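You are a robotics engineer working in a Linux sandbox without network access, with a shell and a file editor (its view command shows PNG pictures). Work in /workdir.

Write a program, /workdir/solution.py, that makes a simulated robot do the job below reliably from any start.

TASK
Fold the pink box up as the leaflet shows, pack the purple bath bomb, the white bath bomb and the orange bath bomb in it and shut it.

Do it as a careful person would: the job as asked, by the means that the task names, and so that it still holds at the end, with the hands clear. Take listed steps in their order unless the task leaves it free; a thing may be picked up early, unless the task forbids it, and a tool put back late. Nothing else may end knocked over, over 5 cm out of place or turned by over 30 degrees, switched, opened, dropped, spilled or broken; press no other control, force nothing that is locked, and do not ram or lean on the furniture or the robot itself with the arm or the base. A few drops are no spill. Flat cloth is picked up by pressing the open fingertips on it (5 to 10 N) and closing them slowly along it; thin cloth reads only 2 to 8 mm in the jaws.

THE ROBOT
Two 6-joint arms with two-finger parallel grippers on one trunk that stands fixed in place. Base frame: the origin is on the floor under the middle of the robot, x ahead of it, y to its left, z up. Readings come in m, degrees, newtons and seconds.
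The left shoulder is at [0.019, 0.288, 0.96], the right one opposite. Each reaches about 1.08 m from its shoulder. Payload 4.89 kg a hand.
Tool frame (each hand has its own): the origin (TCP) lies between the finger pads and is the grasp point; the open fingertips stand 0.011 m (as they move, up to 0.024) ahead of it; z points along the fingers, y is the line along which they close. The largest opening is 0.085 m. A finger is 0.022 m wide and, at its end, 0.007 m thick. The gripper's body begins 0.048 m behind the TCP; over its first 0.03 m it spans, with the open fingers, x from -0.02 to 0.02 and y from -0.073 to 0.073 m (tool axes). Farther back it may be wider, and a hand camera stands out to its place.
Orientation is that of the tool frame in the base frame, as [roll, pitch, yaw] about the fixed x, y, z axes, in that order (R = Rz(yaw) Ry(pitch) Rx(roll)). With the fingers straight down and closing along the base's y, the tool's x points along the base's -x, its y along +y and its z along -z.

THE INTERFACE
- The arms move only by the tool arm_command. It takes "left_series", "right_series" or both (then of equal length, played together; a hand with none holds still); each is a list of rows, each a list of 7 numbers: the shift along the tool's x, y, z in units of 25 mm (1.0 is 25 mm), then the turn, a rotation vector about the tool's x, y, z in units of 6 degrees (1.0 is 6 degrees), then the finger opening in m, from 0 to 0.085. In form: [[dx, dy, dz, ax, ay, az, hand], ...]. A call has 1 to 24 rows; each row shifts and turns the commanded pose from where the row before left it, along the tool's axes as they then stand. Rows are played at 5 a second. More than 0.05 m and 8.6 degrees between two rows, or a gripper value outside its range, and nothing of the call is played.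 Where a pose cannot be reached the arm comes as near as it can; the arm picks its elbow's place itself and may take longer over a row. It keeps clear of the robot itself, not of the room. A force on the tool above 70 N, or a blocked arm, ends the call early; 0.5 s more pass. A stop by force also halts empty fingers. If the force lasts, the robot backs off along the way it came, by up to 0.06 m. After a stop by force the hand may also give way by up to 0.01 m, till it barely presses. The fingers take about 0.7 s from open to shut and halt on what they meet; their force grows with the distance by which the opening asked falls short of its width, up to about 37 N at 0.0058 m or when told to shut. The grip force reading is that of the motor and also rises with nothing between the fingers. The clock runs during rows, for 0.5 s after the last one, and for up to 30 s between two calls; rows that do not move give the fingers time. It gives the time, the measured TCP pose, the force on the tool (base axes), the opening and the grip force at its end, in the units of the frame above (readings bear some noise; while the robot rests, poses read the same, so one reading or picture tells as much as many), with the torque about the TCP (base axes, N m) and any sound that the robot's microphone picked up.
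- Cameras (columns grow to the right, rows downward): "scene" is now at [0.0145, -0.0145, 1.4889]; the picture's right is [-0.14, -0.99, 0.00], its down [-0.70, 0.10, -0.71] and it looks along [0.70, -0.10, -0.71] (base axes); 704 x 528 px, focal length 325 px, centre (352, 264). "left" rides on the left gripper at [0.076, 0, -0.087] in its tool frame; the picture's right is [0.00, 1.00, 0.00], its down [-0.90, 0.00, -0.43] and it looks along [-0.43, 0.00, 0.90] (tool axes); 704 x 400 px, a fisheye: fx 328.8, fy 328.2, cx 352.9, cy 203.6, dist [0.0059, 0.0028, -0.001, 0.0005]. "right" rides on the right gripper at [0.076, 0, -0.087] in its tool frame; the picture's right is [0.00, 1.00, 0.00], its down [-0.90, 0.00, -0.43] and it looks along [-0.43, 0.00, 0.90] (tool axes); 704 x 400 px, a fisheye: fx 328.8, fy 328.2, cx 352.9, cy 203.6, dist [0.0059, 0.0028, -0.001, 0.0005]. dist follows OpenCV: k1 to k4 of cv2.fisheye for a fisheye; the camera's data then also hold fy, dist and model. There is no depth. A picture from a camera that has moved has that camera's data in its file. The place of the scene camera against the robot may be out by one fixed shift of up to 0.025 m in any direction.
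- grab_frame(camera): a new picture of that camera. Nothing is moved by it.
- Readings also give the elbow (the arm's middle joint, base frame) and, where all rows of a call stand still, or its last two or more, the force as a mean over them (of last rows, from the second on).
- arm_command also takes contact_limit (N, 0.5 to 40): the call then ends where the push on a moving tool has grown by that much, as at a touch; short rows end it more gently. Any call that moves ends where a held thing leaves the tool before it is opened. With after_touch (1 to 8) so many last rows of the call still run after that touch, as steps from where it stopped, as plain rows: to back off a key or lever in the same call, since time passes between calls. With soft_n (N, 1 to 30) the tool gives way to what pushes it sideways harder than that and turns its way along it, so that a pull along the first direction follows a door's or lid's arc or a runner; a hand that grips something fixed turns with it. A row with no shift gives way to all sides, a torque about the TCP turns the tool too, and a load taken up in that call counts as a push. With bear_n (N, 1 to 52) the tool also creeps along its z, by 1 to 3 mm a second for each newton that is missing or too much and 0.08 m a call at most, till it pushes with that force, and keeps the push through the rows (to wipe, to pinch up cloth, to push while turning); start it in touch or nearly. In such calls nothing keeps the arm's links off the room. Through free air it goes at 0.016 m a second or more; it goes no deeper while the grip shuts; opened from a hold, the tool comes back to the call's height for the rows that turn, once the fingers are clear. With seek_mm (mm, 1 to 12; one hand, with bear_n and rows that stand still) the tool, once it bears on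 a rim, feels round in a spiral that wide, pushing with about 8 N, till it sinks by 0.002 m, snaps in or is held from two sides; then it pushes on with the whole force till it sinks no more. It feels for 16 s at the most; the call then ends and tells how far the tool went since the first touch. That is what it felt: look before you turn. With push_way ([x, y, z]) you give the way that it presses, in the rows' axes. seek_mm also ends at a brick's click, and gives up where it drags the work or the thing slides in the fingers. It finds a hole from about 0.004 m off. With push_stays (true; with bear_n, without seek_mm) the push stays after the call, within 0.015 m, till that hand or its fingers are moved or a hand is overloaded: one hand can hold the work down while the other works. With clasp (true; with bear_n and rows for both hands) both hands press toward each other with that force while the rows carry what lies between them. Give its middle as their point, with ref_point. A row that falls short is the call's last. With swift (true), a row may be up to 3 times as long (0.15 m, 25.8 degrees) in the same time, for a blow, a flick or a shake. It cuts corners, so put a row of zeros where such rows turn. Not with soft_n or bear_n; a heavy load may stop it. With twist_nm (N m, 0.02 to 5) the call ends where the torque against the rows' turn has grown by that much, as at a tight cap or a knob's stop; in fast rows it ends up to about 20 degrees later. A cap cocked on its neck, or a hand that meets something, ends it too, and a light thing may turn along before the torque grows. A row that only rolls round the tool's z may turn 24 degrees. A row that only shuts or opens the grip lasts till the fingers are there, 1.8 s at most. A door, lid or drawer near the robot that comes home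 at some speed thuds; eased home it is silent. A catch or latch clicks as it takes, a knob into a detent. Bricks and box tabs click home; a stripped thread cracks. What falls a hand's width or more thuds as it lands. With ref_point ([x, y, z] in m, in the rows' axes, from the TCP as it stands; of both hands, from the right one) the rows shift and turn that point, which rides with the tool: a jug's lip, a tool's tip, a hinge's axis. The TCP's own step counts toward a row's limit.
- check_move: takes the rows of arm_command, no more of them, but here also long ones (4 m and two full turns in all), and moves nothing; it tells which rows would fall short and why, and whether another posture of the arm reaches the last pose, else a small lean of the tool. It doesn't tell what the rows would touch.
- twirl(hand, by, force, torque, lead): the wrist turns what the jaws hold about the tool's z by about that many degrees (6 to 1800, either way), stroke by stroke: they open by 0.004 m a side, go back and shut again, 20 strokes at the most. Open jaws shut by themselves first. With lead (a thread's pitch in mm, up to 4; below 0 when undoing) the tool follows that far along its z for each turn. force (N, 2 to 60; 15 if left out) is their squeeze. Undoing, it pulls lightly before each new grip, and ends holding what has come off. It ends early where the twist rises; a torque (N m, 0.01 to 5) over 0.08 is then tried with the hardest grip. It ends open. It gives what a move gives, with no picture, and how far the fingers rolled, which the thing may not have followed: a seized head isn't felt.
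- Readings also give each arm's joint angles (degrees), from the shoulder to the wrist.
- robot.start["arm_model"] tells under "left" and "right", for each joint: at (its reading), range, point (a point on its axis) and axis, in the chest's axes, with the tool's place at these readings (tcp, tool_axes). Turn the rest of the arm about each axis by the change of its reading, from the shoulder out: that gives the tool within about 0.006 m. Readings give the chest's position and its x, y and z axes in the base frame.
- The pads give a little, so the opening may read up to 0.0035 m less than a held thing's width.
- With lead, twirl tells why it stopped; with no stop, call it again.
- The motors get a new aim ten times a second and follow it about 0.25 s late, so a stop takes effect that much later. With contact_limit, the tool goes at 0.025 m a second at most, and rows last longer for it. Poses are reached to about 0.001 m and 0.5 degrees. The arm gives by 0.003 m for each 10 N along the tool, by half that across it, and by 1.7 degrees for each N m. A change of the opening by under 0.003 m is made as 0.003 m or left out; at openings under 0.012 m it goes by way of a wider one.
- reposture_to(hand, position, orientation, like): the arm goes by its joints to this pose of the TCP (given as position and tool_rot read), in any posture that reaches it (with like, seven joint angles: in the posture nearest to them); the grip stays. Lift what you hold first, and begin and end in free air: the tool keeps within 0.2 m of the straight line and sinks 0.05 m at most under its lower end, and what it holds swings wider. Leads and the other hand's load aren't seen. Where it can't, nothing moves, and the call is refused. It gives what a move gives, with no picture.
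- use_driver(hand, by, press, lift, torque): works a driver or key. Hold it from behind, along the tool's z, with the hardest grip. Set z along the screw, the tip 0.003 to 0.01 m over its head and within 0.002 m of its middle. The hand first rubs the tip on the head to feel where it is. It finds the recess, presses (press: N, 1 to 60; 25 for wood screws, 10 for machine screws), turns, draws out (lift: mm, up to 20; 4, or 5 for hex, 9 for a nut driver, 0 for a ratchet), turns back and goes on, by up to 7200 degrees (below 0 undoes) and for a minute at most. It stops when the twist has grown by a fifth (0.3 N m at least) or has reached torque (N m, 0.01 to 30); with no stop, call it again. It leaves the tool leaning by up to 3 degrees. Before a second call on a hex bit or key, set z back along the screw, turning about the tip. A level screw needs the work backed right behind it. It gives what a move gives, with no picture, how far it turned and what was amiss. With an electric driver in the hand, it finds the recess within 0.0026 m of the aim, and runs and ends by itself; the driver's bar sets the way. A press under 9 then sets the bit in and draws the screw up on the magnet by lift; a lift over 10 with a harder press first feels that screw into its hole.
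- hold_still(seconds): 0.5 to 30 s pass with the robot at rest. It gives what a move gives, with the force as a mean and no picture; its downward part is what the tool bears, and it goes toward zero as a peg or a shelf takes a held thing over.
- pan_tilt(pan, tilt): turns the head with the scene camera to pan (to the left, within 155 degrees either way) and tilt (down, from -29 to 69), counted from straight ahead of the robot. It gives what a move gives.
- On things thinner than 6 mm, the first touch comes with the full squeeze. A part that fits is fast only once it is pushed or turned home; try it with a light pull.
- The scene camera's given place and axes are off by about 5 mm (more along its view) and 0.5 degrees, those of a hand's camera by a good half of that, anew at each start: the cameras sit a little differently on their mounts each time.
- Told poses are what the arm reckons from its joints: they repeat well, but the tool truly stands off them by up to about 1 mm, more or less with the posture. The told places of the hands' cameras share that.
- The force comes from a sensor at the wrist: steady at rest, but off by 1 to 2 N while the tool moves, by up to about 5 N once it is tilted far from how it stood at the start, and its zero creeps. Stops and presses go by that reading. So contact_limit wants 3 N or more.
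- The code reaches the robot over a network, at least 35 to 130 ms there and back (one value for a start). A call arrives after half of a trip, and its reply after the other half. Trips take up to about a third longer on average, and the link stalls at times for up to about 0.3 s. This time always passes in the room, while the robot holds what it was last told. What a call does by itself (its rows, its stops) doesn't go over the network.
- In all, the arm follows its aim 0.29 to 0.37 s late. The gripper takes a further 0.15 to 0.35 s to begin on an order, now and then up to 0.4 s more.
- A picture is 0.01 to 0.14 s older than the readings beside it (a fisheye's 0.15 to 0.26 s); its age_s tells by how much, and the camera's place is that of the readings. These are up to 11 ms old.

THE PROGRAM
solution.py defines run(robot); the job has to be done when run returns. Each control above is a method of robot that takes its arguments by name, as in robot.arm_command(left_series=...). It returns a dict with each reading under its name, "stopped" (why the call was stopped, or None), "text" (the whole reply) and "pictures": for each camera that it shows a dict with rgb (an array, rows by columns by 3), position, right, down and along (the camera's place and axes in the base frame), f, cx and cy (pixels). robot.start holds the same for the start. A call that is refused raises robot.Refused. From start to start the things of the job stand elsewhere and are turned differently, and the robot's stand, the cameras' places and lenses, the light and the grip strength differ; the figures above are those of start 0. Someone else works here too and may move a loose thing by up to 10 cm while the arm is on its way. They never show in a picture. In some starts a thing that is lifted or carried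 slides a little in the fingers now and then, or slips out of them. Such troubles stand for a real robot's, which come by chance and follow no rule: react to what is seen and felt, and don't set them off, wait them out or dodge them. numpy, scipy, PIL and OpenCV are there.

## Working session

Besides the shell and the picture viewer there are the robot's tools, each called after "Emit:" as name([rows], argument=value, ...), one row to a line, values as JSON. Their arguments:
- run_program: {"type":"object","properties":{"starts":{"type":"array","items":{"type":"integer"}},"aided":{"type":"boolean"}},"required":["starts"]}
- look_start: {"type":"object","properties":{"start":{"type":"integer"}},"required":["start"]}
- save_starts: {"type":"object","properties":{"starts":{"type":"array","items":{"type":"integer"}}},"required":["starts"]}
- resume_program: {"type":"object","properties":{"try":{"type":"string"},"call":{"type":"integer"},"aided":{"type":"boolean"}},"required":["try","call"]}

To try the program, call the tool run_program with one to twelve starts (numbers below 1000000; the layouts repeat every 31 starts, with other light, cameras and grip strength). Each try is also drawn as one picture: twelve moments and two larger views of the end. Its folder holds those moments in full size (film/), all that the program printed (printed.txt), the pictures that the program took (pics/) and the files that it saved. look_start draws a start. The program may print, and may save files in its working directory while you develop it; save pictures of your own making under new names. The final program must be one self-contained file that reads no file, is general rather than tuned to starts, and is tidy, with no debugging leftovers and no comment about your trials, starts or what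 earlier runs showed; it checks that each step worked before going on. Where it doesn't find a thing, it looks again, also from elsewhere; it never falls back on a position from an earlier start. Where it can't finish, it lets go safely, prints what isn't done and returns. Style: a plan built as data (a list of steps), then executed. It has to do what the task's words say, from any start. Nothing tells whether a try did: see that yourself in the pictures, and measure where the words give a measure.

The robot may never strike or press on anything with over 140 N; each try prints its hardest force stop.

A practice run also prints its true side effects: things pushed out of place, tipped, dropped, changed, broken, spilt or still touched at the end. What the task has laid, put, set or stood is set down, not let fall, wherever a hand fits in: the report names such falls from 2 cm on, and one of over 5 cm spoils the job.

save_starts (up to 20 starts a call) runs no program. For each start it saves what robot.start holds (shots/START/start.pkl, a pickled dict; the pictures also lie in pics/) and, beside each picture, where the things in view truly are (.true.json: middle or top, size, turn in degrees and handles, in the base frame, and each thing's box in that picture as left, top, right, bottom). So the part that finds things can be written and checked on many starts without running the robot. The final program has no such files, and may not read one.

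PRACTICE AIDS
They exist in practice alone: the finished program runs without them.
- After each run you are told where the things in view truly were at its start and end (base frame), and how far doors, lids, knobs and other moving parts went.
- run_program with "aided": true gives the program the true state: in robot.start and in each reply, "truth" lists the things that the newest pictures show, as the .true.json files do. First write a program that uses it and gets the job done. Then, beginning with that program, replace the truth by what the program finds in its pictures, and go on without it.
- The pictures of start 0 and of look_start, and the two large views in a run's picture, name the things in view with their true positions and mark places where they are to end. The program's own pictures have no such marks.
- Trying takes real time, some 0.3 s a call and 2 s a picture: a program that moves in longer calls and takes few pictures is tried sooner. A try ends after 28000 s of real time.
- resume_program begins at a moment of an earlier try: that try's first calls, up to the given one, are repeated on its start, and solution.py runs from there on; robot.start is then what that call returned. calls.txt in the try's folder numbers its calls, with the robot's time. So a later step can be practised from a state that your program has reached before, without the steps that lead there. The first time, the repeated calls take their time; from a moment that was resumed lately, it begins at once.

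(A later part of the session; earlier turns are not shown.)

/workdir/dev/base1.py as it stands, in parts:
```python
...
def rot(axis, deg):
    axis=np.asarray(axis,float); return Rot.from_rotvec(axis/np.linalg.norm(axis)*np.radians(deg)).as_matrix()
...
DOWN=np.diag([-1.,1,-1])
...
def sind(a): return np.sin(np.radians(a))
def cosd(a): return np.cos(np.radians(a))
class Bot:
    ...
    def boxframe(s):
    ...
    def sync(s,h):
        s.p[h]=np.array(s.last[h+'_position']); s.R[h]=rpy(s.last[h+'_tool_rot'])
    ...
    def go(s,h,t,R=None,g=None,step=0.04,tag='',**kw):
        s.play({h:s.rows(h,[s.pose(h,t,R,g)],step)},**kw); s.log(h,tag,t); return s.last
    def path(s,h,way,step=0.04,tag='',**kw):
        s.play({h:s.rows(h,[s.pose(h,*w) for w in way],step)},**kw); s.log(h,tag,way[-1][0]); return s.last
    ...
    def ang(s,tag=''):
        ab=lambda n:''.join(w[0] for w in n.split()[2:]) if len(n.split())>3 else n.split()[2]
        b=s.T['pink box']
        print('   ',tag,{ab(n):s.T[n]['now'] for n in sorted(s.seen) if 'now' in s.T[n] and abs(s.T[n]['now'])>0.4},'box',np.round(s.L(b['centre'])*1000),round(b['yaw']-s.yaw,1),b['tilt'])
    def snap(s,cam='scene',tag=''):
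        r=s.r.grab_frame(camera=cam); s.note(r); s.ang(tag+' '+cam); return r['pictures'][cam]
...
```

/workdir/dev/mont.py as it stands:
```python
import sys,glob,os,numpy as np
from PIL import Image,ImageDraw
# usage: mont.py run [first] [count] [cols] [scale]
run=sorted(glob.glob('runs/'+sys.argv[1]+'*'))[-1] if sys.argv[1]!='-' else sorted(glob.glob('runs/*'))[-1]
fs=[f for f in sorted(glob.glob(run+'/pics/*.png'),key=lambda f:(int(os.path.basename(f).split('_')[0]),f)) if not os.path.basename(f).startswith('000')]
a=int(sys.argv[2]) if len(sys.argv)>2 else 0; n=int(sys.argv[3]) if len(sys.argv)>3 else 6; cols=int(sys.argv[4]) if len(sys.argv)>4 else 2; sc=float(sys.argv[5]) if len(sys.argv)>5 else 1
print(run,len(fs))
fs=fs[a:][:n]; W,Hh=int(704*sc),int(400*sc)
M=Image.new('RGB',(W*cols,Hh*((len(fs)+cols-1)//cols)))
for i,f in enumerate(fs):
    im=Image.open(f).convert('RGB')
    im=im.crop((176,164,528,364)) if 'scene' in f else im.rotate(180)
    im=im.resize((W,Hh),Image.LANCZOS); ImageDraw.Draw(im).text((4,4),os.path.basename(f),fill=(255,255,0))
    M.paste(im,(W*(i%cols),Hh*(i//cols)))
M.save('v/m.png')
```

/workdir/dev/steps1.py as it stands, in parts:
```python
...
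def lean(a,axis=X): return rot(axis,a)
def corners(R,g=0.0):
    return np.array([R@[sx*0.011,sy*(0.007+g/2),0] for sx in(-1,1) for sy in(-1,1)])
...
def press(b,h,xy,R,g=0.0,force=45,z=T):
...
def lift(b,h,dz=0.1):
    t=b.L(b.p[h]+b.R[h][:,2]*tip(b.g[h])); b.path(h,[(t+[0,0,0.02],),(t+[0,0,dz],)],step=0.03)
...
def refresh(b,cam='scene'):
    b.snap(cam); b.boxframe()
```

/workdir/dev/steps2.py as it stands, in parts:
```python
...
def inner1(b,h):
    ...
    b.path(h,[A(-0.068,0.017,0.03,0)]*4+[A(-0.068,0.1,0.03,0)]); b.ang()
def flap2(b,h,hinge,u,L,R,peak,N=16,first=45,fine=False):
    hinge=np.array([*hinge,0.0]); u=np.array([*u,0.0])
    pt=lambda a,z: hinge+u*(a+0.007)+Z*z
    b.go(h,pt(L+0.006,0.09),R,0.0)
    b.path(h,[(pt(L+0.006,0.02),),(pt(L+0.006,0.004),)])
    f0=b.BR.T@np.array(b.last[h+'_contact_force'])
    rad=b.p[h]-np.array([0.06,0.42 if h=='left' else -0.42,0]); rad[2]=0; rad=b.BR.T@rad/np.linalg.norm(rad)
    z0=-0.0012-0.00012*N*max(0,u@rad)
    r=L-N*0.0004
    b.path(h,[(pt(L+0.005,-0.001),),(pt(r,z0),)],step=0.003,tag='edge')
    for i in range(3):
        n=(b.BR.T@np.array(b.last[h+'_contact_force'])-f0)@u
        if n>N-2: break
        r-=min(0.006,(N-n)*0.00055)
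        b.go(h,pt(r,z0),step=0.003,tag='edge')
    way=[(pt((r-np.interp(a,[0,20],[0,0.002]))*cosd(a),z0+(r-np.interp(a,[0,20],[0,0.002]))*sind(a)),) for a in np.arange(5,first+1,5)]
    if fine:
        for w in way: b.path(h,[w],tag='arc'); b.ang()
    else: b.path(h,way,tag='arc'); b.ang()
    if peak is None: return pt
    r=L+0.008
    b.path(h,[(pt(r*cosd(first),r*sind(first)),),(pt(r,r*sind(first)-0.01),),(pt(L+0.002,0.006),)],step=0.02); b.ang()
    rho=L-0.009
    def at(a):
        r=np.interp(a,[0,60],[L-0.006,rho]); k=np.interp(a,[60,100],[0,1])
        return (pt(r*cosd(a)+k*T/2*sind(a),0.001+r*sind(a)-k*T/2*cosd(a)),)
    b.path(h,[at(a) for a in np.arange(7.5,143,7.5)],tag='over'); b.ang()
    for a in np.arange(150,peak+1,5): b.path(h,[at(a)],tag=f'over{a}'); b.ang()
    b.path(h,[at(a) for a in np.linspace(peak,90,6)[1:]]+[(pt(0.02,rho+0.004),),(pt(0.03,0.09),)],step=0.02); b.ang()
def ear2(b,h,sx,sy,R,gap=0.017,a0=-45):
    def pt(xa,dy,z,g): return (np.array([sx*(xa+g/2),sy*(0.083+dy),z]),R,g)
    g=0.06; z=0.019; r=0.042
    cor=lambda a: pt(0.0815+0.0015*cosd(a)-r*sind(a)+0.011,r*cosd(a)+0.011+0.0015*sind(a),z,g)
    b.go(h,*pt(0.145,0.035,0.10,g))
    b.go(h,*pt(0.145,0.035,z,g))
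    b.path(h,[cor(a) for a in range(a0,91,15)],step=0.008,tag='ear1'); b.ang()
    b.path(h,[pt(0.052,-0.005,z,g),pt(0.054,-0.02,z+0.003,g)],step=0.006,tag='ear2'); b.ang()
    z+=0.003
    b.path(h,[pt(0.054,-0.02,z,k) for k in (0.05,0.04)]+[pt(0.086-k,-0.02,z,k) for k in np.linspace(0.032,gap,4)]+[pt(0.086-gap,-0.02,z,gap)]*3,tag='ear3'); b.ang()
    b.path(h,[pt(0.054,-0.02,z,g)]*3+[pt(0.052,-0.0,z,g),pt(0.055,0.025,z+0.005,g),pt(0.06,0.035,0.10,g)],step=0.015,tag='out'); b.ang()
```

View /workdir/v/map0.png

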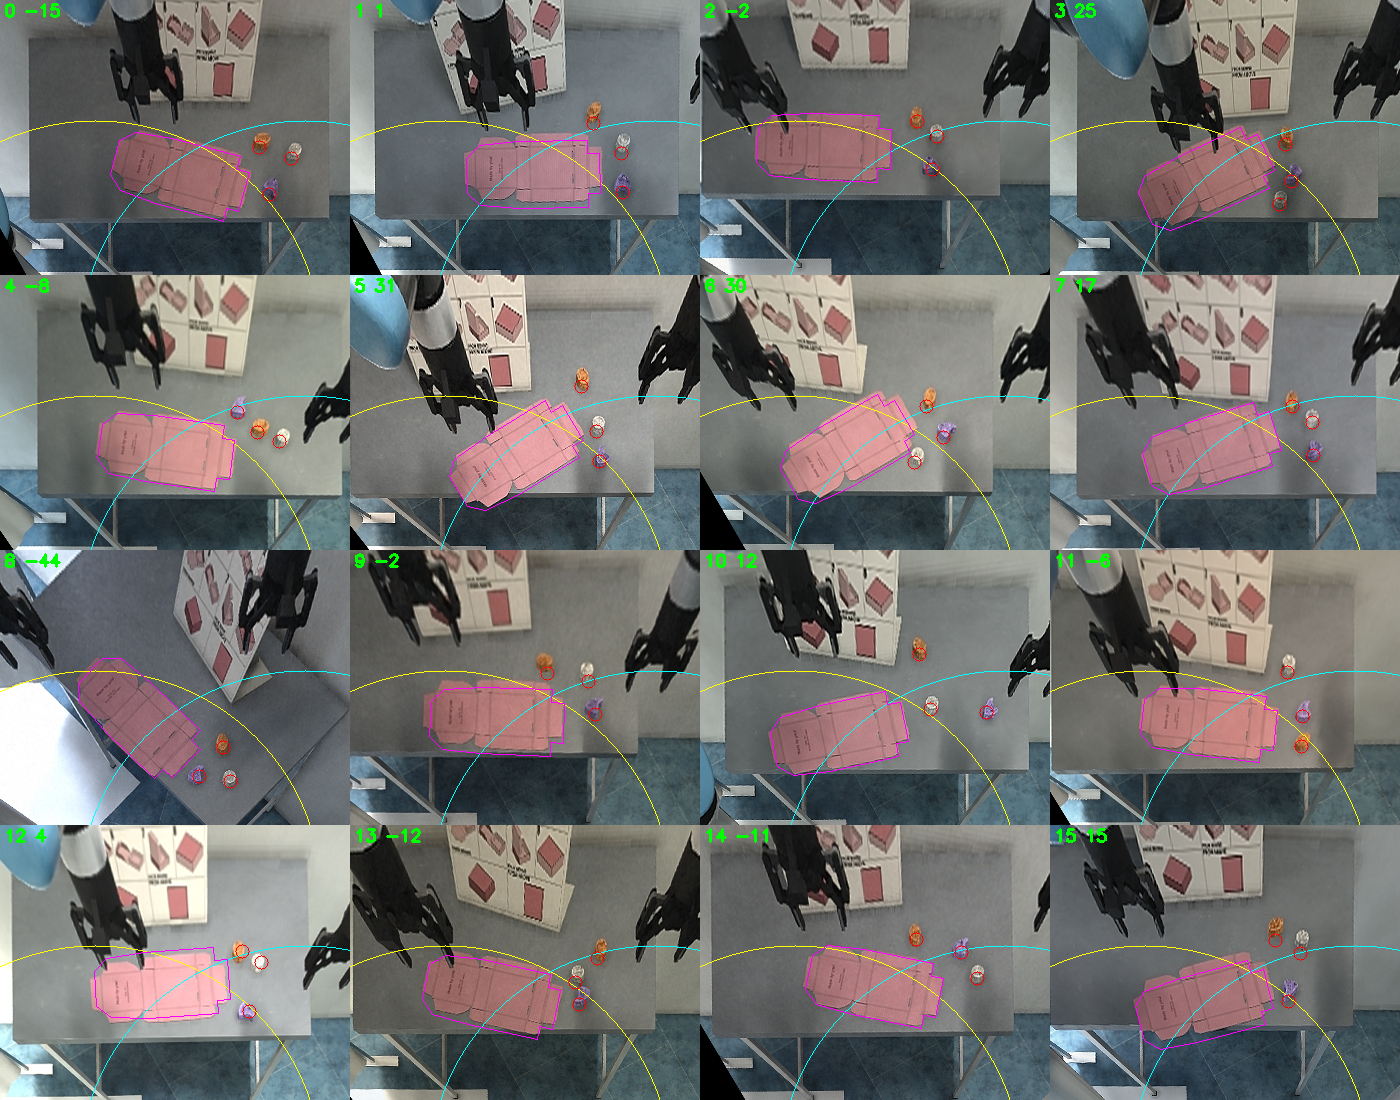

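View /workdir/v/map1.png

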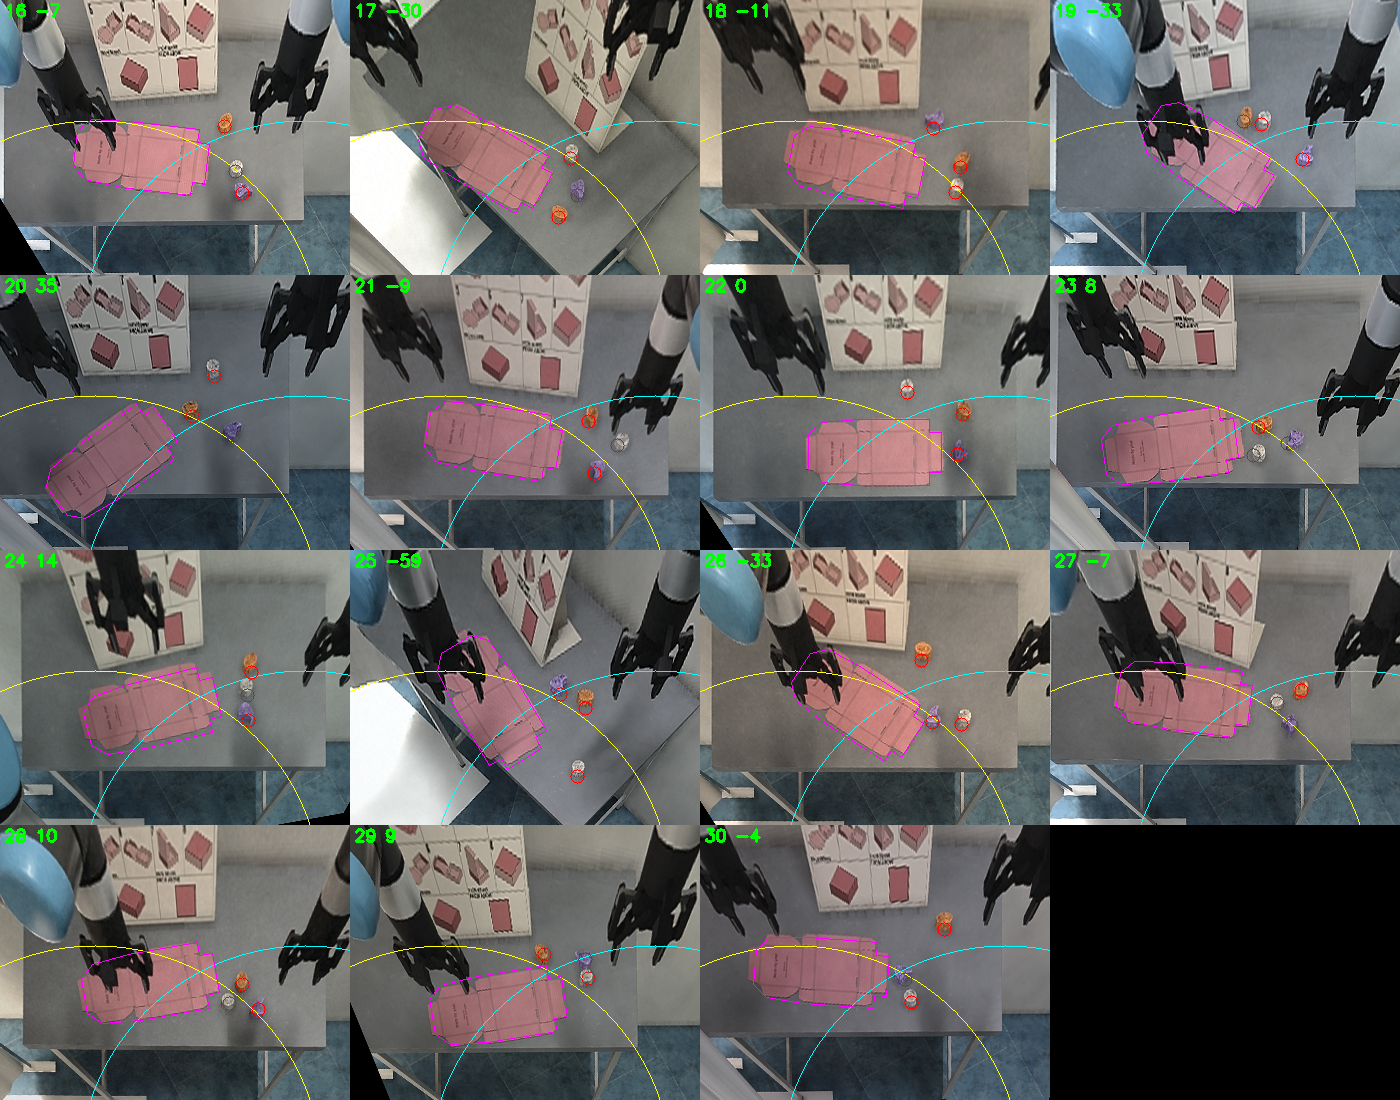

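```bash
cd /workdir; python3 - <<'E'
s=open('dev/steps2.py').read()
s=s.replace("""    pt=lambda a,z: hinge+u*(a+0.007)+Z*z
    b.go(h,pt(L+0.006,0.09),R,0.0)
""","""    C=corners(R); off=u*(-(C@u).min())+Z*(-C[:,2].min())
    off=off-np.cross(Z,u)*(C[C[:,2]<C[:,2].min()+1e-4].mean(0)@np.cross(Z,u))
    pt=lambda a,z: hinge+u*a+Z*z+off
    b.go(h,pt(L+0.006,0.09),R,0.0); b.sync(h)
""")
s=s.replace("""    for a in np.arange(150,peak+1,5): b.path(h,[at(a)],tag=f'over{a}'); b.ang()
    b.path(h,[at(a) for a in np.linspace(peak,90,6)[1:]]+[(pt(0.02""","""    b.path(h,[at(a) for a in np.arange(150,peak+1,5)],tag='over'); b.ang()
    b.path(h,[at(a) for a in np.linspace(peak,90,6)[1:]]+[(pt(0.02""")
s=s.replace("""    b.go(h,*pt(0.145,0.035,0.10,g))
""","""    b.go(h,*pt(0.145,0.035,0.10,g)); b.sync(h)
""")
open('dev/steps2.py','w').write(s)
E
./mk dev/base1.py dev/steps1.py dev/steps2.py <<'E'
def run(robot):
    b=Bot(robot); b.boxframe(); refresh(b)
    press(b,'right',(0,0.0),lean(40)@DOWN)
    RL=lean(-25)@rot(Z,-90)@DOWN
    flap2(b,'left',(-0.0815,0.02),(-1,0),0.0512,RL,175); b.boxframe()
    flap2(b,'left',(0.0815,0.02),(1,0),0.0512,RL,175); refresh(b)
    RE=rot(Y,-12)@lean(-15)@rot(Z,-90)@DOWN
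    ear2(b,'left',1,1,RE); b.boxframe()
    ear2(b,'left',-1,1,lean(-15)@rot(Z,-90)@DOWN); b.snap('left')
    lift(b,'right'); b.go('right',[0,-0.12,0.12],lean(15)@rot(Z,90)@DOWN,0.06); b.snap('right'); b.boxframe()
    press(b,'left',(0,0.02),lean(-35)@DOWN); b.boxframe()
    RE=lean(15)@rot(Z,90)@DOWN
    ear2(b,'right',1,-1,rot(Y,-12)@RE); b.boxframe()
    ear2(b,'right',-1,-1,RE); b.snap('right'); b.boxframe()
    inner1(b,'right'); b.snap('right')
E
```

```text
(no output)
```

Emit:
run_program(starts=[1], aided=true)

```text
start 1: the program ran to its end; ended at 148 s after 69 calls; force stops 0; side effects: kueh box is still touched; picture: runs/020_start1/film.png
truly, at the start (base frame, m): pink box middle [0.752, -0.011, 0.741], turned 1.0 degrees; purple bath bomb middle [0.678, -0.289, 0.75], turned 148.0 degrees; pink box inside top [0.752, -0.009, 0.743], turned 1.0 degrees; white bath bomb middle [0.838, -0.285, 0.751], turned -41.0 degrees; orange bath bomb middle [0.955, -0.172, 0.75], turned 141.0 degrees; pink box left back ear middle [0.643, 0.099, 0.741], turned to 0.0 degrees (shut 90.0, open 0.0); pink box left side middle [0.645, -0.013, 0.741], turned to -0.0 degrees (shut 90.0, open 0.0); pink box left lid wing middle [0.652, 0.21, 0.741], turned to 0.0 degrees (shut 90.0, open 0.0); pink box back wall middle [0.75, 0.101, 0.741], turned to -0.0 degrees (shut 90.0, open 0.0); pink box lid middle [0.749, 0.208, 0.741], turned to 0.0 degrees (shut 90.0, open 0.0); pink box left front ear middle [0.647, -0.125, 0.741], turned to -0.0 degrees (shut 90.0, open 0.0); pink box inner wall middle [0.755, -0.181, 0.741], turned to -0.0 degrees (shut 90.0, open 0.0); pink box lid flap middle [0.747, 0.311, 0.741], turned to 0.0 degrees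 (shut 90.0, open 0.0); pink box wall top middle [0.754, -0.152, 0.741], turned to -0.0 degrees (shut 90.0, open 0.0); pink box front wall middle [0.754, -0.123, 0.741], turned to -0.0 degrees (shut 90.0, open 0.0); pink box right back ear middle [0.857, 0.102, 0.741], turned to 0.0 degrees (shut 90.0, open 0.0)
truly, at the end (base frame, m): pink box middle [0.751, -0.01, 0.741], turned 1.0 degrees; purple bath bomb middle [0.678, -0.289, 0.75], turned 148.0 degrees; pink box inside top [0.751, -0.009, 0.743], turned 1.0 degrees; white bath bomb middle [0.838, -0.285, 0.751], turned -41.0 degrees; orange bath bomb middle [0.955, -0.172, 0.75], turned 141.0 degrees; pink box inner wall middle [0.754, -0.178, 0.752], turned to 24.1 degrees (shut 90.0, open 0.0); pink box left back ear middle [0.691, 0.075, 0.772], turned to 84.5 degrees (shut 90.0, open 0.0); pink box back wall middle [0.749, 0.102, 0.741], turned to 0.3 degrees (shut 90.0, open 0.0); pink box left side middle [0.664, -0.012, 0.767], turned to 77.7 degrees (shut 90.0, open 0.0); pink box wall top middle [0.754, -0.151, 0.742], turned to 0.6 degrees (shut 90.0, open 0.0); pink box right side middle [0.858, -0.009, 0.748], turned to 13.8 degrees (shut 90.0, open 0.0); pink box front wall middle [0.753, -0.123, 0.741], turned to -0.0 degrees (shut 90.0, open 0.0); pink box right back ear middle [0.856, 0.103, 0.747], turned to -0.7 degrees (shut 90.0, open 0.0); pink box left front ear middle [0.694, -0.097, 0.773], turned to 85.3 degrees (shut 90.0, open 0.0); pink box right front ear middle [0.859, -0.121, 0.747], turned to -0.9 degrees (shut 90.0, open 0.0); pink box lid middle [0.748, 0.209, 0.742], turned to -0.2 degrees (shut 90.0, open 0.0)
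truly, parts that move: pink box left back ear turns from 90 (shut) to 0 (open) degrees: 0 at the start, -52.3 to 157.3 on the way, 84.5 at the end; pink box left side turns from 90 (shut) to 0 (open) degrees: -0 at the start, -0 to 154.5 on the way, 77.7 at the end; pink box left lid wing turns from 90 (shut) to 0 (open) degrees: 0 at the start, 0 to 0 on the way, 0 at the end; pink box back wall turns from 90 (shut) to 0 (open) degrees: -0 at the start, -0 to 0.3 on the way, 0.3 at the end; pink box lid turns from 90 (shut) to 0 (open) degrees: 0 at the start, -0.2 to 0 on the way, -0.2 at the end; pink box left front ear turns from 90 (shut) to 0 (open) degrees: -0 at the start, -52.3 to 159.4 on the way, 85.3 at the end; pink box inner wall turns from 90 (shut) to 0 (open) degrees: -0 at the start, -0 to 54.9 on the way, 24.1 at the end; pink box lid flap turns from 90 (shut) to 0 (open) degrees: 0 at the start, 0 to 0 on the way, 0 at the end
```

```bash
cd /workdir; ./lg 170 | grep -v '^[0-9]*s [lr] tip[^{]*$' | sed 's/tip\[[^]]*\]//; s/box.*//'
```

```text
 scene {} 
6s press r  err[-0.2 -0.2 17.3] F[-10.2 -1.9 37.] g0.0 dR0.8
8s press r  err[3.1 0. 21.] F[-3.1 1. 43.3] g0.0 dR1.3
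15s edge l  err[-3.9 -0.3 1.] F[-9. -1.6 6.9] g0.0 dR1.0
16s edge l  err[-6.6 -0.4 0.8] F[-17.9 0.4 9.] g0.0 dR1.6
19s arc l  err[-8.6 -0.3 0.5] F[-21.9 2.8 9.5] g0.0 dR1.9 {ls:32.9} 
21s l  err[-0.7 -0.4 -0.3] F[-0. -1.8 1.1] g0.0  {ls:11.3} 
26s over l  err[-1. -0.5 1.1] F[-1.7 -1.9 6.2] g0.0  {lbe:-0.5 ls:134.5} 
28s over l  err[-1.5 -0.5 11.3] F[-6.9 0.2 23.6] g0.0  {lbe:-52.3 lfe:-52.3 ls:154.5} 
30s l  err[0.1 -0. -0.8] F[-0.7 -1.8 0.8] g0.0  {lbe:-33.8 lfe:-33.8 ls:81.7} 
36s edge l  err[4.2 -0.6 2.6] F[9.6 -3.1 4.3] g0.0 dR0.8
37s edge l  err[5.8 0.1 2.4] F[15.5 -3. 3.1] g0.0 dR1.2
40s arc l  err[6.5 1.2 4.4] F[15.7 -1.6 6.7] g0.0 dR1.3 {lbe:-33.3 lfe:-33.4 ls:81.6 rs:36.8} 
42s l  err[0.8 -0.7 0.1] F[-0.8 -1.5 1.2] g0.0  {lbe:-33.3 lfe:-33.3 ls:81.6 rs:13.2} 
46s over l  err[0.6 0.3 0.] F[-0.2 -1. 0.8] g0.0  {lbe:-33.3 lfe:-33.3 ls:81.6 rs:14.7} 
48s over l  err[0.6 0.2 -0.] F[0.1 -1.2 1.5] g0.0  {lbe:-33.3 lfe:-33.3 ls:81.6 rs:14.7} 
51s l  err[-0.5 -0.1 -0.5] F[-0.1 -1.3 0.7] g0.0  {lbe:-33.3 lfe:-33.3 ls:81.6 rs:14.7} 
59s ear1 l  err[1. -0.3 0.] F[0.3 -0.1 -0.4] g60.0  {lfe:-33.3 ls:81.6 rbe:-0.8 rs:14.6} 
61s ear2 l  err[1. -0.2 -0.3] F[0.4 0.2 -0.2] g60.0  {lbe:-33.3 lfe:-33.3 ls:81.6 rbe:-0.8 rs:14.6} 
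64s ear3 l  err[0.1 -0. -0.4] F[-0.2 0.5 -0.6] g17.2  {lbe:-33.3 lfe:-33.3 ls:81.6 rbe:-0.8 rs:14.6} 
67s out l  err[-0.3 -0.6 0.3] F[0.4 -0.4 -0.2] g60.4  {lbe:-33.3 lfe:-33.3 ls:81.6 rbe:-0.8 rs:14.6} 
75s ear1 l  err[-0.2 0.1 -0.1] F[0.1 0.5 0.2] g60.4  {lbe:89.5 lfe:-33.3 ls:81.7 rs:14.6} 
77s ear2 l  err[-0.4 0.4 0.5] F[0.2 -0. 0.2] g60.4  {lbe:136.7 lfe:-33.3 ls:81.5 rbe:-0.8 rs:14.6} 
80s ear3 l  err[-0. 0.3 -0.4] F[-0. -1.1 0.6] g17.6  {lbe:157.3 lfe:-33.3 ls:85.6 rbe:-0.8 rs:14.6} 
83s out l  err[-0.2 0.2 -0.6] F[0.4 -0.5 0.1] g59.6  {lbe:84.5 lfe:-33.3 ls:81.5 rbe:-0.8 rs:14.6} 
88s r  err[0.2 -0.4 -0.4] F[0.1 -0.8 0.] g60.0  right {lbe:84.5 lfe:-32.7 ls:81.4 rs:14.6} 
96s press l  err[-0.3 0.3 15.6] F[-10.6 -1.3 33.] g0.0 
97s press l  err[2.7 0. 21.9] F[-5.1 -3. 43.8] g0.0 dR1.3
106s ear1 r  err[1.1 0.8 0.1] F[-0.2 -0.2 -0.2] g60.0  {lbe:84.5 lfe:-32.7 ls:81.4 rbe:-0.7 rfe:-0.9 rs:13.8} 
108s ear2 r  err[1.3 1.2 0.3] F[0.2 -0.1 0.4] g60.0  {lbe:84.5 lfe:-32.7 ls:81.4 rbe:-0.7 rfe:-0.9 rs:13.8} 
111s ear3 r  err[1.2 1.2 0.5] F[-0.4 0.2 0.5] g16.8  {lbe:84.5 lfe:-32.7 ls:81.4 rbe:-0.7 rfe:-0.9 rs:13.8} 
114s out r  err[0.9 0.5 0.4] F[0.3 -0.1 -0.2] g60.4  {lbe:84.5 lfe:-32.7 ls:81.4 rbe:-0.7 rfe:-0.9 rs:13.8} 
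123s ear1 r  err[0.3 -0.2 -0.3] F[-0.6 -1.4 0.2] g60.0  {lbe:84.5 lfe:89.4 ls:81.8 rbe:-0.7 rfe:-0.9 rs:13.8} 
125s ear2 r  err[-0.4 -0.2 -0.1] F[0.6 -1.4 0.2] g60.4  {lbe:84.5 lfe:135.4 ls:77.1 rbe:-0.7 rfe:-0.9 rs:13.8} 
128s ear3 r  err[-0.2 0.5 -0.2] F[0.2 -0.6 -0.3] g16.4  {lbe:84.5 lfe:159.4 ls:85.8 rbe:-0.7 rfe:-0.9 rs:13.8} 
131s out r  err[0.2 -0.2 -0.3] F[-0. -0.4 0.1] g60.8  {lbe:84.5 lfe:85.3 ls:77.7 rbe:-0.7 rfe:-0.9 rs:13.8} 
138s edge r  err[0.6 -4.8 1.8] F[-0.1 -12.3 5.2] g0.0  {lbe:84.5 lfe:85.3 ls:77.7 rbe:-0.7 rfe:-0.9 rs:13.8} 
139s arc5 r  err[0.3 -5.8 -0.7] F[1.6 -13.4 0.7] g0.0  {iw:0.6 lbe:84.5 lfe:85.3 ls:77.7 rbe:-0.7 rfe:-0.9 rs:13.8 wt:0.6} 
140s arc10 r  err[0.3 -6.9 -0.7] F[0.2 -15.4 1.] g0.0 dR0.9 {iw:2.9 lbe:84.5 lfe:85.3 ls:77.7 rbe:-0.7 rfe:-0.9 rs:13.8 wt:2.8} 
141s arc20 r  err[0.2 -8.1 0.4] F[-1.4 -18.8 3.] g0.0 dR1.1 {iw:8.1 lbe:84.5 lfe:85.3 ls:77.7 rbe:-0.7 rfe:-0.9 rs:13.8 wt:7.4} 
143s arc30 r  err[0.7 -8.2 1.4] F[-1.8 -20.9 6.1] g0.0 dR1.1 {iw:13.4 lbe:84.5 lfe:85.3 ls:77.7 rbe:-0.7 rfe:-0.9 rs:13.8 wt:11.8} 
144s arc40 r  err[0.7 -7.9 3.5] F[-3.1 -20.2 10.2] g0.0 dR1.1 {iw:23.1 lbe:84.5 lfe:85.3 ls:77.7 rbe:-0.7 rfe:-0.9 rs:13.8 wt:13.5} 
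145s arc50 r  err[0.8 -7. 5.1] F[-5. -16.3 13.5] g0.0 dR0.9 {iw:39.6 lbe:84.5 lfe:85.3 ls:77.7 rbe:-0.7 rfe:-0.9 rs:13.8 wt:8.8} 
146s arc60 r  err[1. -5.4 6.6] F[-4.9 -12.9 16.1] g0.0  {iw:54.9 lbe:84.5 lfe:85.3 ls:77.7 rbe:-0.7 rfe:-0.9 rs:13.8 wt:5.4} 
148s r  err[-0.2 0. -1.] F[-0.5 -0.1 0.1] g0.0  {iw:24.1 lbe:84.5 lfe:85.3 ls:77.7 rbe:-0.7 rfe:-0.9 rs:13.8 wt:0.6} 
```

```bash
cd /workdir; python3 - <<'E'
s=open('dev/steps2.py').read()
s=s.replace("N=16,first=45","N=15,first=70")
s=s.replace("""    r=L+0.008
    b.path(h,[(pt(r*cosd(first),r*sind(first)),),(pt(r,r*sind(first)-0.01),),(pt(L+0.002,0.006),)],step=0.02); b.ang()
    rho=L-0.009
""","""    r=L+0.008
    b.path(h,[(pt(r*cosd(first-10),r*sind(first-10)),),(pt(r,r*sind(first-10)-0.01),),(pt(L+0.006,0.008),)],step=0.02); b.ang()
    rho=L-0.011
""")
s=s.replace("r=np.interp(a,[0,60],[L-0.006,rho])","r=np.interp(a,[0,60],[L-0.008,rho])").replace("np.arange(7.5,143,7.5)","np.arange(15,143,7.5)")
open('dev/steps2.py','w').write(s)
E
sed -n '/^def run/,$p' solution.py > dev/run_a.py; ./mk dev/base1.py dev/steps1.py dev/steps2.py < dev/run_a.py
```

```text
(no output)
```

Emit:
run_program(starts=[1], aided=true)

```text
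start 1: the program ran to its end; ended at 150 s after 69 calls; force stops 0; side effects: kueh box is still touched; picture: runs/021_start1/film.png
truly, at the start (base frame, m): pink box middle [0.752, -0.011, 0.741], turned 1.0 degrees; purple bath bomb middle [0.678, -0.289, 0.75], turned 148.0 degrees; pink box inside top [0.752, -0.009, 0.743], turned 1.0 degrees; white bath bomb middle [0.838, -0.285, 0.751], turned -41.0 degrees; orange bath bomb middle [0.955, -0.172, 0.75], turned 141.0 degrees; pink box left back ear middle [0.643, 0.099, 0.741], turned to 0.0 degrees (shut 90.0, open 0.0); pink box left side middle [0.645, -0.013, 0.741], turned to -0.0 degrees (shut 90.0, open 0.0); pink box left lid wing middle [0.652, 0.21, 0.741], turned to 0.0 degrees (shut 90.0, open 0.0); pink box back wall middle [0.75, 0.101, 0.741], turned to -0.0 degrees (shut 90.0, open 0.0); pink box lid middle [0.749, 0.208, 0.741], turned to 0.0 degrees (shut 90.0, open 0.0); pink box left front ear middle [0.647, -0.125, 0.741], turned to -0.0 degrees (shut 90.0, open 0.0); pink box inner wall middle [0.755, -0.181, 0.741], turned to -0.0 degrees (shut 90.0, open 0.0); pink box lid flap middle [0.747, 0.311, 0.741], turned to 0.0 degrees (shut 90.0, open 0.0); pink box wall top middle [0.754, -0.152, 0.741], turned to -0.0 degrees (shut 90.0, open 0.0); pink box front wall middle [0.754, -0.123, 0.741], turned to -0.0 degrees (shut 90.0, open 0.0); pink box right back ear middle [0.857, 0.102, 0.741], turned to 0.0 degrees (shut 90.0, open 0.0)
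truly, at the end (base frame, m): pink box middle [0.752, -0.01, 0.741], turned 1.0 degrees; purple bath bomb middle [0.678, -0.289, 0.75], turned 148.0 degrees; pink box inside top [0.752, -0.009, 0.743], turned 1.0 degrees; white bath bomb middle [0.838, -0.285, 0.751], turned -41.0 degrees; orange bath bomb middle [0.955, -0.172, 0.75], turned 141.0 degrees; pink box inner wall middle [0.754, -0.178, 0.752], turned to 22.7 degrees (shut 90.0, open 0.0); pink box left back ear middle [0.691, 0.074, 0.772], turned to 85.4 degrees (shut 90.0, open 0.0); pink box right back ear middle [0.81, 0.076, 0.773], turned to 86.2 degrees (shut 90.0, open 0.0); pink box back wall middle [0.75, 0.102, 0.741], turned to 0.3 degrees (shut 90.0, open 0.0); pink box left side middle [0.665, -0.012, 0.766], turned to 77.6 degrees (shut 90.0, open 0.0); pink box right side middle [0.839, -0.009, 0.766], turned to 76.8 degrees (shut 90.0, open 0.0); pink box wall top middle [0.754, -0.151, 0.742], turned to 0.5 degrees (shut 90.0, open 0.0); pink box front wall middle [0.754, -0.122, 0.742], turned to -0.0 degrees (shut 90.0, open 0.0); pink box right front ear middle [0.812, -0.094, 0.773], turned to 87.4 degrees (shut 90.0, open 0.0); pink box left front ear middle [0.695, -0.097, 0.773], turned to 84.6 degrees (shut 90.0, open 0.0); pink box lid middle [0.748, 0.209, 0.742], turned to -0.2 degrees (shut 90.0, open 0.0)
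truly, parts that move: pink box left back ear turns from 90 (shut) to 0 (open) degrees: 0 at the start, -47.7 to 159.1 on the way, 85.4 at the end; pink box left side turns from 90 (shut) to 0 (open) degrees: -0 at the start, -0 to 153.2 on the way, 77.6 at the end; pink box left lid wing turns from 90 (shut) to 0 (open) degrees: 0 at the start, 0 to 0 on the way, -0 at the end; pink box back wall turns from 90 (shut) to 0 (open) degrees: -0 at the start, -0 to 0.3 on the way, 0.3 at the end; pink box lid turns from 90 (shut) to 0 (open) degrees: 0 at the start, -0.2 to 0 on the way, -0.2 at the end; pink box left front ear turns from 90 (shut) to 0 (open) degrees: -0 at the start, -47.7 to 157.5 on the way, 84.6 at the end; pink box inner wall turns from 90 (shut) to 0 (open) degrees: -0 at the start, -0 to 52.5 on the way, 22.7 at the end; pink box lid flap turns from 90 (shut) to 0 (open) degrees: 0 at the start, 0 to 0 on the way, 0 at the end
```

```bash
cd /workdir; ./lg 170 | grep -v '^[0-9]*s [lr] tip[^{]*$' | sed 's/tip\[[^]]*\]//; s/box.*//' | grep -v 'arc[0-9]\|ear[12]\|press'; tail -1 $(ls -d runs/* | tail -1)/calls.txt
```

```text
 scene {} 
15s edge l  err[-3.5 -0.3 1.] F[-9.2 -1.5 6.7] g0.0 dR1.0
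16s edge l  err[-5.9 -0.4 0.8] F[-16.3 -0.1 8.3] g0.0 dR1.4
20s arc l  err[-4.3 -0.3 8.1] F[-17.2 1.5 23.6] g0.0 dR1.1 {ls:62.4} 
22s l  err[-0.6 -0.2 0.1] F[0.3 -3.1 0.9] g0.0  {ls:28.3} 
27s over l  err[-1.3 -0.8 1.] F[-3.5 -1.6 4.3] g0.0  {lbe:-0.5 lfe:-0.5 ls:134.6} 
29s over l  err[-1.9 -1.1 11.1] F[-11.4 0.8 24.6] g0.0  {lbe:-47.7 lfe:-47.7 ls:153.2} 
31s l  err[-0.1 -0.3 -0.3] F[0.3 -1.5 1.] g0.0  {lbe:-32.2 lfe:-32.2 ls:81.4} 
37s edge l  err[3.9 -0.2 2.5] F[8.9 -4. 3.1] g0.0 
38s edge l  err[6. 0.3 2.5] F[14.4 -3. 2.2] g0.0 dR1.1
42s arc l  err[6. 1.2 9.3] F[12.4 -3.1 14.2] g0.0 dR1.4 {lbe:-31.9 lfe:-32.1 ls:81.3 rs:61.4} 
44s l  err[0.8 0.1 1.1] F[0.4 -1.3 1.6] g0.0  {lbe:-31.9 lfe:-32.1 ls:81.3 rs:27.9} 
48s over l  err[0.7 0.5 2.7] F[2. -0.9 4.9] g0.0  {lbe:-31.9 lfe:-32.1 ls:81.3 rs:134.1} 
50s over l  err[3.5 0.4 14.7] F[2.1 -0.3 24.2] g0.0 dR1.0 {lbe:-31.9 lfe:-32.1 ls:81.3 rbe:-28.9 rfe:-28.9 rs:147.9} 
53s l  err[-0. 0.4 1.4] F[0.3 -0.8 -0.4] g0.0  {lbe:-31.9 lfe:-32.1 ls:81.3 rbe:-14.2 rfe:-14.2 rs:77.8} 
65s ear3 l  err[-0.7 -0. 1.2] F[0.9 -0.1 0.2] g15.6  {lbe:-31.9 lfe:-32.1 ls:81.3 rbe:162.4 rfe:-14.2 rs:94.7} 
68s out l  err[0. -0.1 0.6] F[0.1 -0. -0.5] g60.0  {lbe:-31.9 lfe:-32.1 ls:81.3 rbe:86.2 rfe:-14.2 rs:76.3} 
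82s ear3 l  err[-0.7 0.1 0.1] F[0.1 -0.4 0.3] g16.4  {lbe:159.1 lfe:-32.1 ls:85.8 rbe:86.2 rfe:-14.2 rs:76.2} 
85s out l  err[-0.3 0.2 -0.2] F[-0.2 -0.4 0.9] g60.8  {lbe:85.5 lfe:-32.1 ls:81.2 rbe:86.2 rfe:-14.2 rs:76.2} 
90s r  err[0.4 -0.5 -0.7] F[-0.2 -0.3 -0.1] g60.0  right {lbe:85.5 lfe:-31.4 ls:81.1 rbe:86.2 rfe:-14.2} 
113s ear3 r  err[1.6 0.4 1.5] F[3.7 1.4 0.9] g16.0  {lbe:85.5 lfe:-31.3 ls:81.1 rbe:86.2 rfe:163.7 rs:92.0} 
116s out r  err[0.2 -0.5 0.4] F[0.5 -0.2 -0.4] g60.0  {lbe:85.5 lfe:-31.3 ls:81.1 rbe:86.2 rfe:87.5 rs:76.8} 
129s ear3 r  err[-0.1 -1.3 -0.8] F[0.4 -0.8 0.6] g16.4  {lbe:85.5 lfe:157.5 ls:86.6 rbe:86.2 rfe:87.5 rs:76.8} 
132s out r  err[-0.3 -1. -0.7] F[-0.2 -0.3 0.1] g60.0  {lbe:85.5 lfe:84.6 ls:77.6 rbe:86.2 rfe:87.5 rs:76.8} 
139s edge r  err[-0.3 -5. 1.9] F[0.3 -9.8 5.1] g0.0  {lbe:85.5 lfe:84.6 ls:77.6 rbe:86.2 rfe:87.5 rs:76.8} 
150s r  err[-0.9 -1. -0.6] F[-0.4 -0.1 0.1] g0.0  {iw:22.7 lbe:85.4 lfe:84.6 ls:77.6 rbe:86.2 rfe:87.4 rs:76.8 wt:0.5} 
69 149.7 s grab_frame
```

```bash
cd /workdir; cat >> dev/steps2.py <<'E'
def A(y,z,g,l):
    R=lean(l)@DOWN; return (np.array([0,y,z])-R[:,1]*g/2,R,g)
def O(y,z,g,l): return A(y-0.007*cosd(l),z-0.007*sind(l),g,l)
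def raise_(b,h):
    b.path(h,[O(-0.205,0.045,0.0,25),O(-0.195,0.009,0.0,25),O(-0.175,0.010,0.0,25)]); b.ang()
    b.path(h,[O(-0.0865-r*cosd(a),r*sind(a),0,25) for a,r in [(15,.086),(30,.083),(45,.083),(60,.084),(75,.085),(90,.085),(100,0.085)]],step=0.008,tag='up'); b.ang()
    for ph,l in [(135,25),(150,25),(165,25),(180,20),(195,15),(210,10),(225,5),(240,0)]:
        s=0.037; y=-0.083-s*cosd(ph)+0.0014*sind(ph)*-1; z=0.057+s*sind(ph)-0.0014*cosd(ph)
        k=np.interp(ph,[180-l,200],[0,0.014])
        b.path(h,[O(y+k*cosd(l),z+k*sind(l),0,l)],step=0.006,tag=f'ph{ph}'); b.ang()
E
./mk dev/base1.py dev/steps1.py dev/steps2.py <<'E'
def run(robot):
    b=Bot(robot); b.boxframe()
    raise_(b,'right'); b.snap('right'); b.snap('left')
    b.path('right',[O(-0.04,0.06,0,15),O(-0.06,0.10,0,25),O(-0.12,0.11,0,25)],step=0.015); b.ang(); b.snap('right')
E
```

```text
(no output)
```

Emit:
resume_program(try="021_start1", call=69, aided=true)

```text
start 1: the program ran to its end; ended at 170 s after 14 calls; force stops 0; side effects: kueh box is still touched; picture: runs/022_start1/film.png
truly, at the start (base frame, m): pink box middle [0.752, -0.011, 0.741], turned 1.0 degrees; purple bath bomb middle [0.678, -0.289, 0.75], turned 148.0 degrees; pink box inside top [0.752, -0.009, 0.743], turned 1.0 degrees; white bath bomb middle [0.838, -0.285, 0.751], turned -41.0 degrees; orange bath bomb middle [0.955, -0.172, 0.75], turned 141.0 degrees; pink box left back ear middle [0.643, 0.099, 0.741], turned to 0.0 degrees (shut 90.0, open 0.0); pink box left side middle [0.645, -0.013, 0.741], turned to -0.0 degrees (shut 90.0, open 0.0); pink box left lid wing middle [0.652, 0.21, 0.741], turned to 0.0 degrees (shut 90.0, open 0.0); pink box back wall middle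 [0.75, 0.101, 0.741], turned to -0.0 degrees (shut 90.0, open 0.0); pink box lid middle [0.749, 0.208, 0.741], turned to 0.0 degrees (shut 90.0, open 0.0); pink box left front ear middle [0.647, -0.125, 0.741], turned to -0.0 degrees (shut 90.0, open 0.0); pink box inner wall middle [0.755, -0.181, 0.741], turned to -0.0 degrees (shut 90.0, open 0.0); pink box lid flap middle [0.747, 0.311, 0.741], turned to 0.0 degrees (shut 90.0, open 0.0); pink box wall top middle [0.754, -0.152, 0.741], turned to -0.0 degrees (shut 90.0, open 0.0); pink box front wall middle [0.754, -0.123, 0.741], turned to -0.0 degrees (shut 90.0, open 0.0); pink box right back ear middle [0.857, 0.102, 0.741], turned to 0.0 degrees (shut 90.0, open 0.0)
truly, at the end (base frame, m): pink box middle [0.752, -0.009, 0.741], turned 1.0 degrees; purple bath bomb middle [0.678, -0.289, 0.75], turned 148.0 degrees; pink box inside top [0.752, -0.007, 0.743], turned 1.0 degrees; white bath bomb middle [0.838, -0.285, 0.751], turned -41.0 degrees; orange bath bomb middle [0.955, -0.172, 0.75], turned 141.0 degrees; pink box inner wall middle [0.755, -0.123, 0.815], turned to 27.3 degrees (shut 90.0, open 0.0); pink box left back ear middle [0.69, 0.075, 0.773], turned to 85.4 degrees (shut 90.0, open 0.0); pink box right back ear middle [0.81, 0.077, 0.773], turned to 86.1 degrees (shut 90.0, open 0.0); pink box back wall middle [0.75, 0.103, 0.741], turned to 0.3 degrees (shut 90.0, open 0.0); pink box wall top middle [0.755, -0.126, 0.787], turned to 14.5 degrees (shut 90.0, open 0.0); pink box left side middle [0.665, -0.011, 0.766], turned to 75.7 degrees (shut 90.0, open 0.0); pink box right side middle [0.84, -0.007, 0.766], turned to 76.1 degrees (shut 90.0, open 0.0); pink box front wall middle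 [0.755, -0.11, 0.763], turned to 55.7 degrees (shut 90.0, open 0.0); pink box left front ear middle [0.695, -0.096, 0.773], turned to 84.6 degrees (shut 90.0, open 0.0); pink box right front ear middle [0.813, -0.092, 0.773], turned to 87.5 degrees (shut 90.0, open 0.0); pink box lid middle [0.747, 0.21, 0.742], turned to -0.3 degrees (shut 90.0, open 0.0)
truly, parts that move: pink box left back ear turns from 90 (shut) to 0 (open) degrees: 0 at the start, -47.7 to 159.1 on the way, 85.4 at the end; pink box left side turns from 90 (shut) to 0 (open) degrees: -0 at the start, -0 to 153.2 on the way, 75.7 at the end; pink box left lid wing turns from 90 (shut) to 0 (open) degrees: 0 at the start, 0 to 0 on the way, -0 at the end; pink box back wall turns from 90 (shut) to 0 (open) degrees: -0 at the start, -0 to 0.3 on the way, 0.3 at the end; pink box lid turns from 90 (shut) to 0 (open) degrees: 0 at the start, -0.3 to 0 on the way, -0.3 at the end; pink box left front ear turns from 90 (shut) to 0 (open) degrees: -0 at the start, -47.7 to 157.5 on the way, 84.6 at the end; pink box inner wall turns from 90 (shut) to 0 (open) degrees: -0 at the start, -0 to 53.7 on the way, 27.3 at the end; pink box lid flap turns from 90 (shut) to 0 (open) degrees: 0 at the start, 0 to 0 on the way, 0 at the end
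```

```bash
cd /workdir; ./lg 200 | sed 's/box.*//'; tail -1 $(ls -d runs/* | tail -1)/calls.txt; python3 dev/mont.py - -3 3 2 1
```

```text
152s r tip[1.4 -193.3 12.4] err[1.4 -12. 5.4] F[-4.1 -27.5 12.4] g0.0  {iw:29.1 lbe:85.4 lfe:84.5 ls:77.6 rbe:86.2 rfe:87.4 rs:76.8} 
156s up r tip[-0.5 -78.2 80.4] err[-0.5 -0.1 -0.3] F[0.9 -1.6 2.4] g0.0  {fw:82.5 iw:38.2 lbe:85.4 lfe:87.6 ls:77.4 rbe:86.2 rfe:87.5 rs:76.8 wt:7.9} 
158s ph135 r tip[-0.3 -65.4 80.6] err[-0.3 -1.3 -0.6] F[0.6 -3.1 1.1] g0.0  {fw:92.2 iw:34.8 lbe:85.4 lfe:99.0 ls:77.3 rbe:86.2 rfe:98.6 rs:76.7 wt:7.1} 
159s ph150 r tip[-0.5 -58.3 74.4] err[-0.5 -0.3 0.7] F[0.4 -2. 2.9] g0.0  {fw:93.5 iw:44.3 lbe:85.4 lfe:105.4 ls:77.3 rbe:86.2 rfe:104.7 rs:76.7 wt:10.7} 
160s ph165 r tip[-0.6 -52.2 67.4] err[-0.6 -1. 1.1] F[0.5 -2.7 5.4] g0.0  {fw:95.6 iw:52.5 lbe:85.4 lfe:119.1 ls:76.3 rbe:86.2 rfe:118.7 rs:76.1 wt:16.8} 
162s ph180 r tip[-0.3 -47.3 61.8] err[-0.3 -1.3 3.4] F[1.2 -5.2 8.3] g0.0  {fw:97.9 iw:53.7 lbe:85.4 lfe:127.5 ls:74.7 rbe:86.2 rfe:133.3 rs:75.2 wt:24.4} 
163s ph195 r tip[0.1 -46.3 60.7] err[0.1 -4.3 10.7] F[-5.1 -13.4 23.2] g0.0  {fw:98.4 iw:49.8 lbe:85.4 lfe:129.4 ls:75.3 rbe:86.2 rfe:133.3 rs:74.5 wt:28.6} 
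164s ph210 r tip[0.1 -45.8 60.1] err[0.1 -2.5 19.2] F[-10.2 -11. 39.6] g0.0  {fw:98.4 iw:49.1 lbe:85.4 lfe:130.7 ls:75.7 rbe:86.2 rfe:133.6 rs:74.7 wt:30.0} 
165s ph225 r tip[0.3 -46. 59.4] err[0.3 2.9 27.] F[-13.7 0. 53.6] g0.0 dR1.0 {fw:98.3 iw:49.2 lbe:85.4 lfe:131.9 ls:76.1 rbe:86.2 rfe:134.3 rs:75.3 wt:30.9} 
166s ph240 r tip[0.1 -46.5 59.1] err[0.1 9.8 33.4] F[-11.9 14.1 64.] g0.0 dR1.7 {fw:98.0 iw:50.7 lbe:85.4 lfe:132.7 ls:76.6 rbe:86.2 rfe:135.0 rs:76.0 wt:30.8} 
170s r tip[-0.6 -126.3 106.6] err[-0.6 0. -0.4] F[0.7 0.1 0.3] g0.0  {fw:55.7 iw:27.3 lbe:85.4 lfe:84.6 ls:75.7 rbe:86.1 rfe:87.5 rs:76.1 wt:14.5} 
83 169.7 s grab_frame
runs/022_start1 4
```

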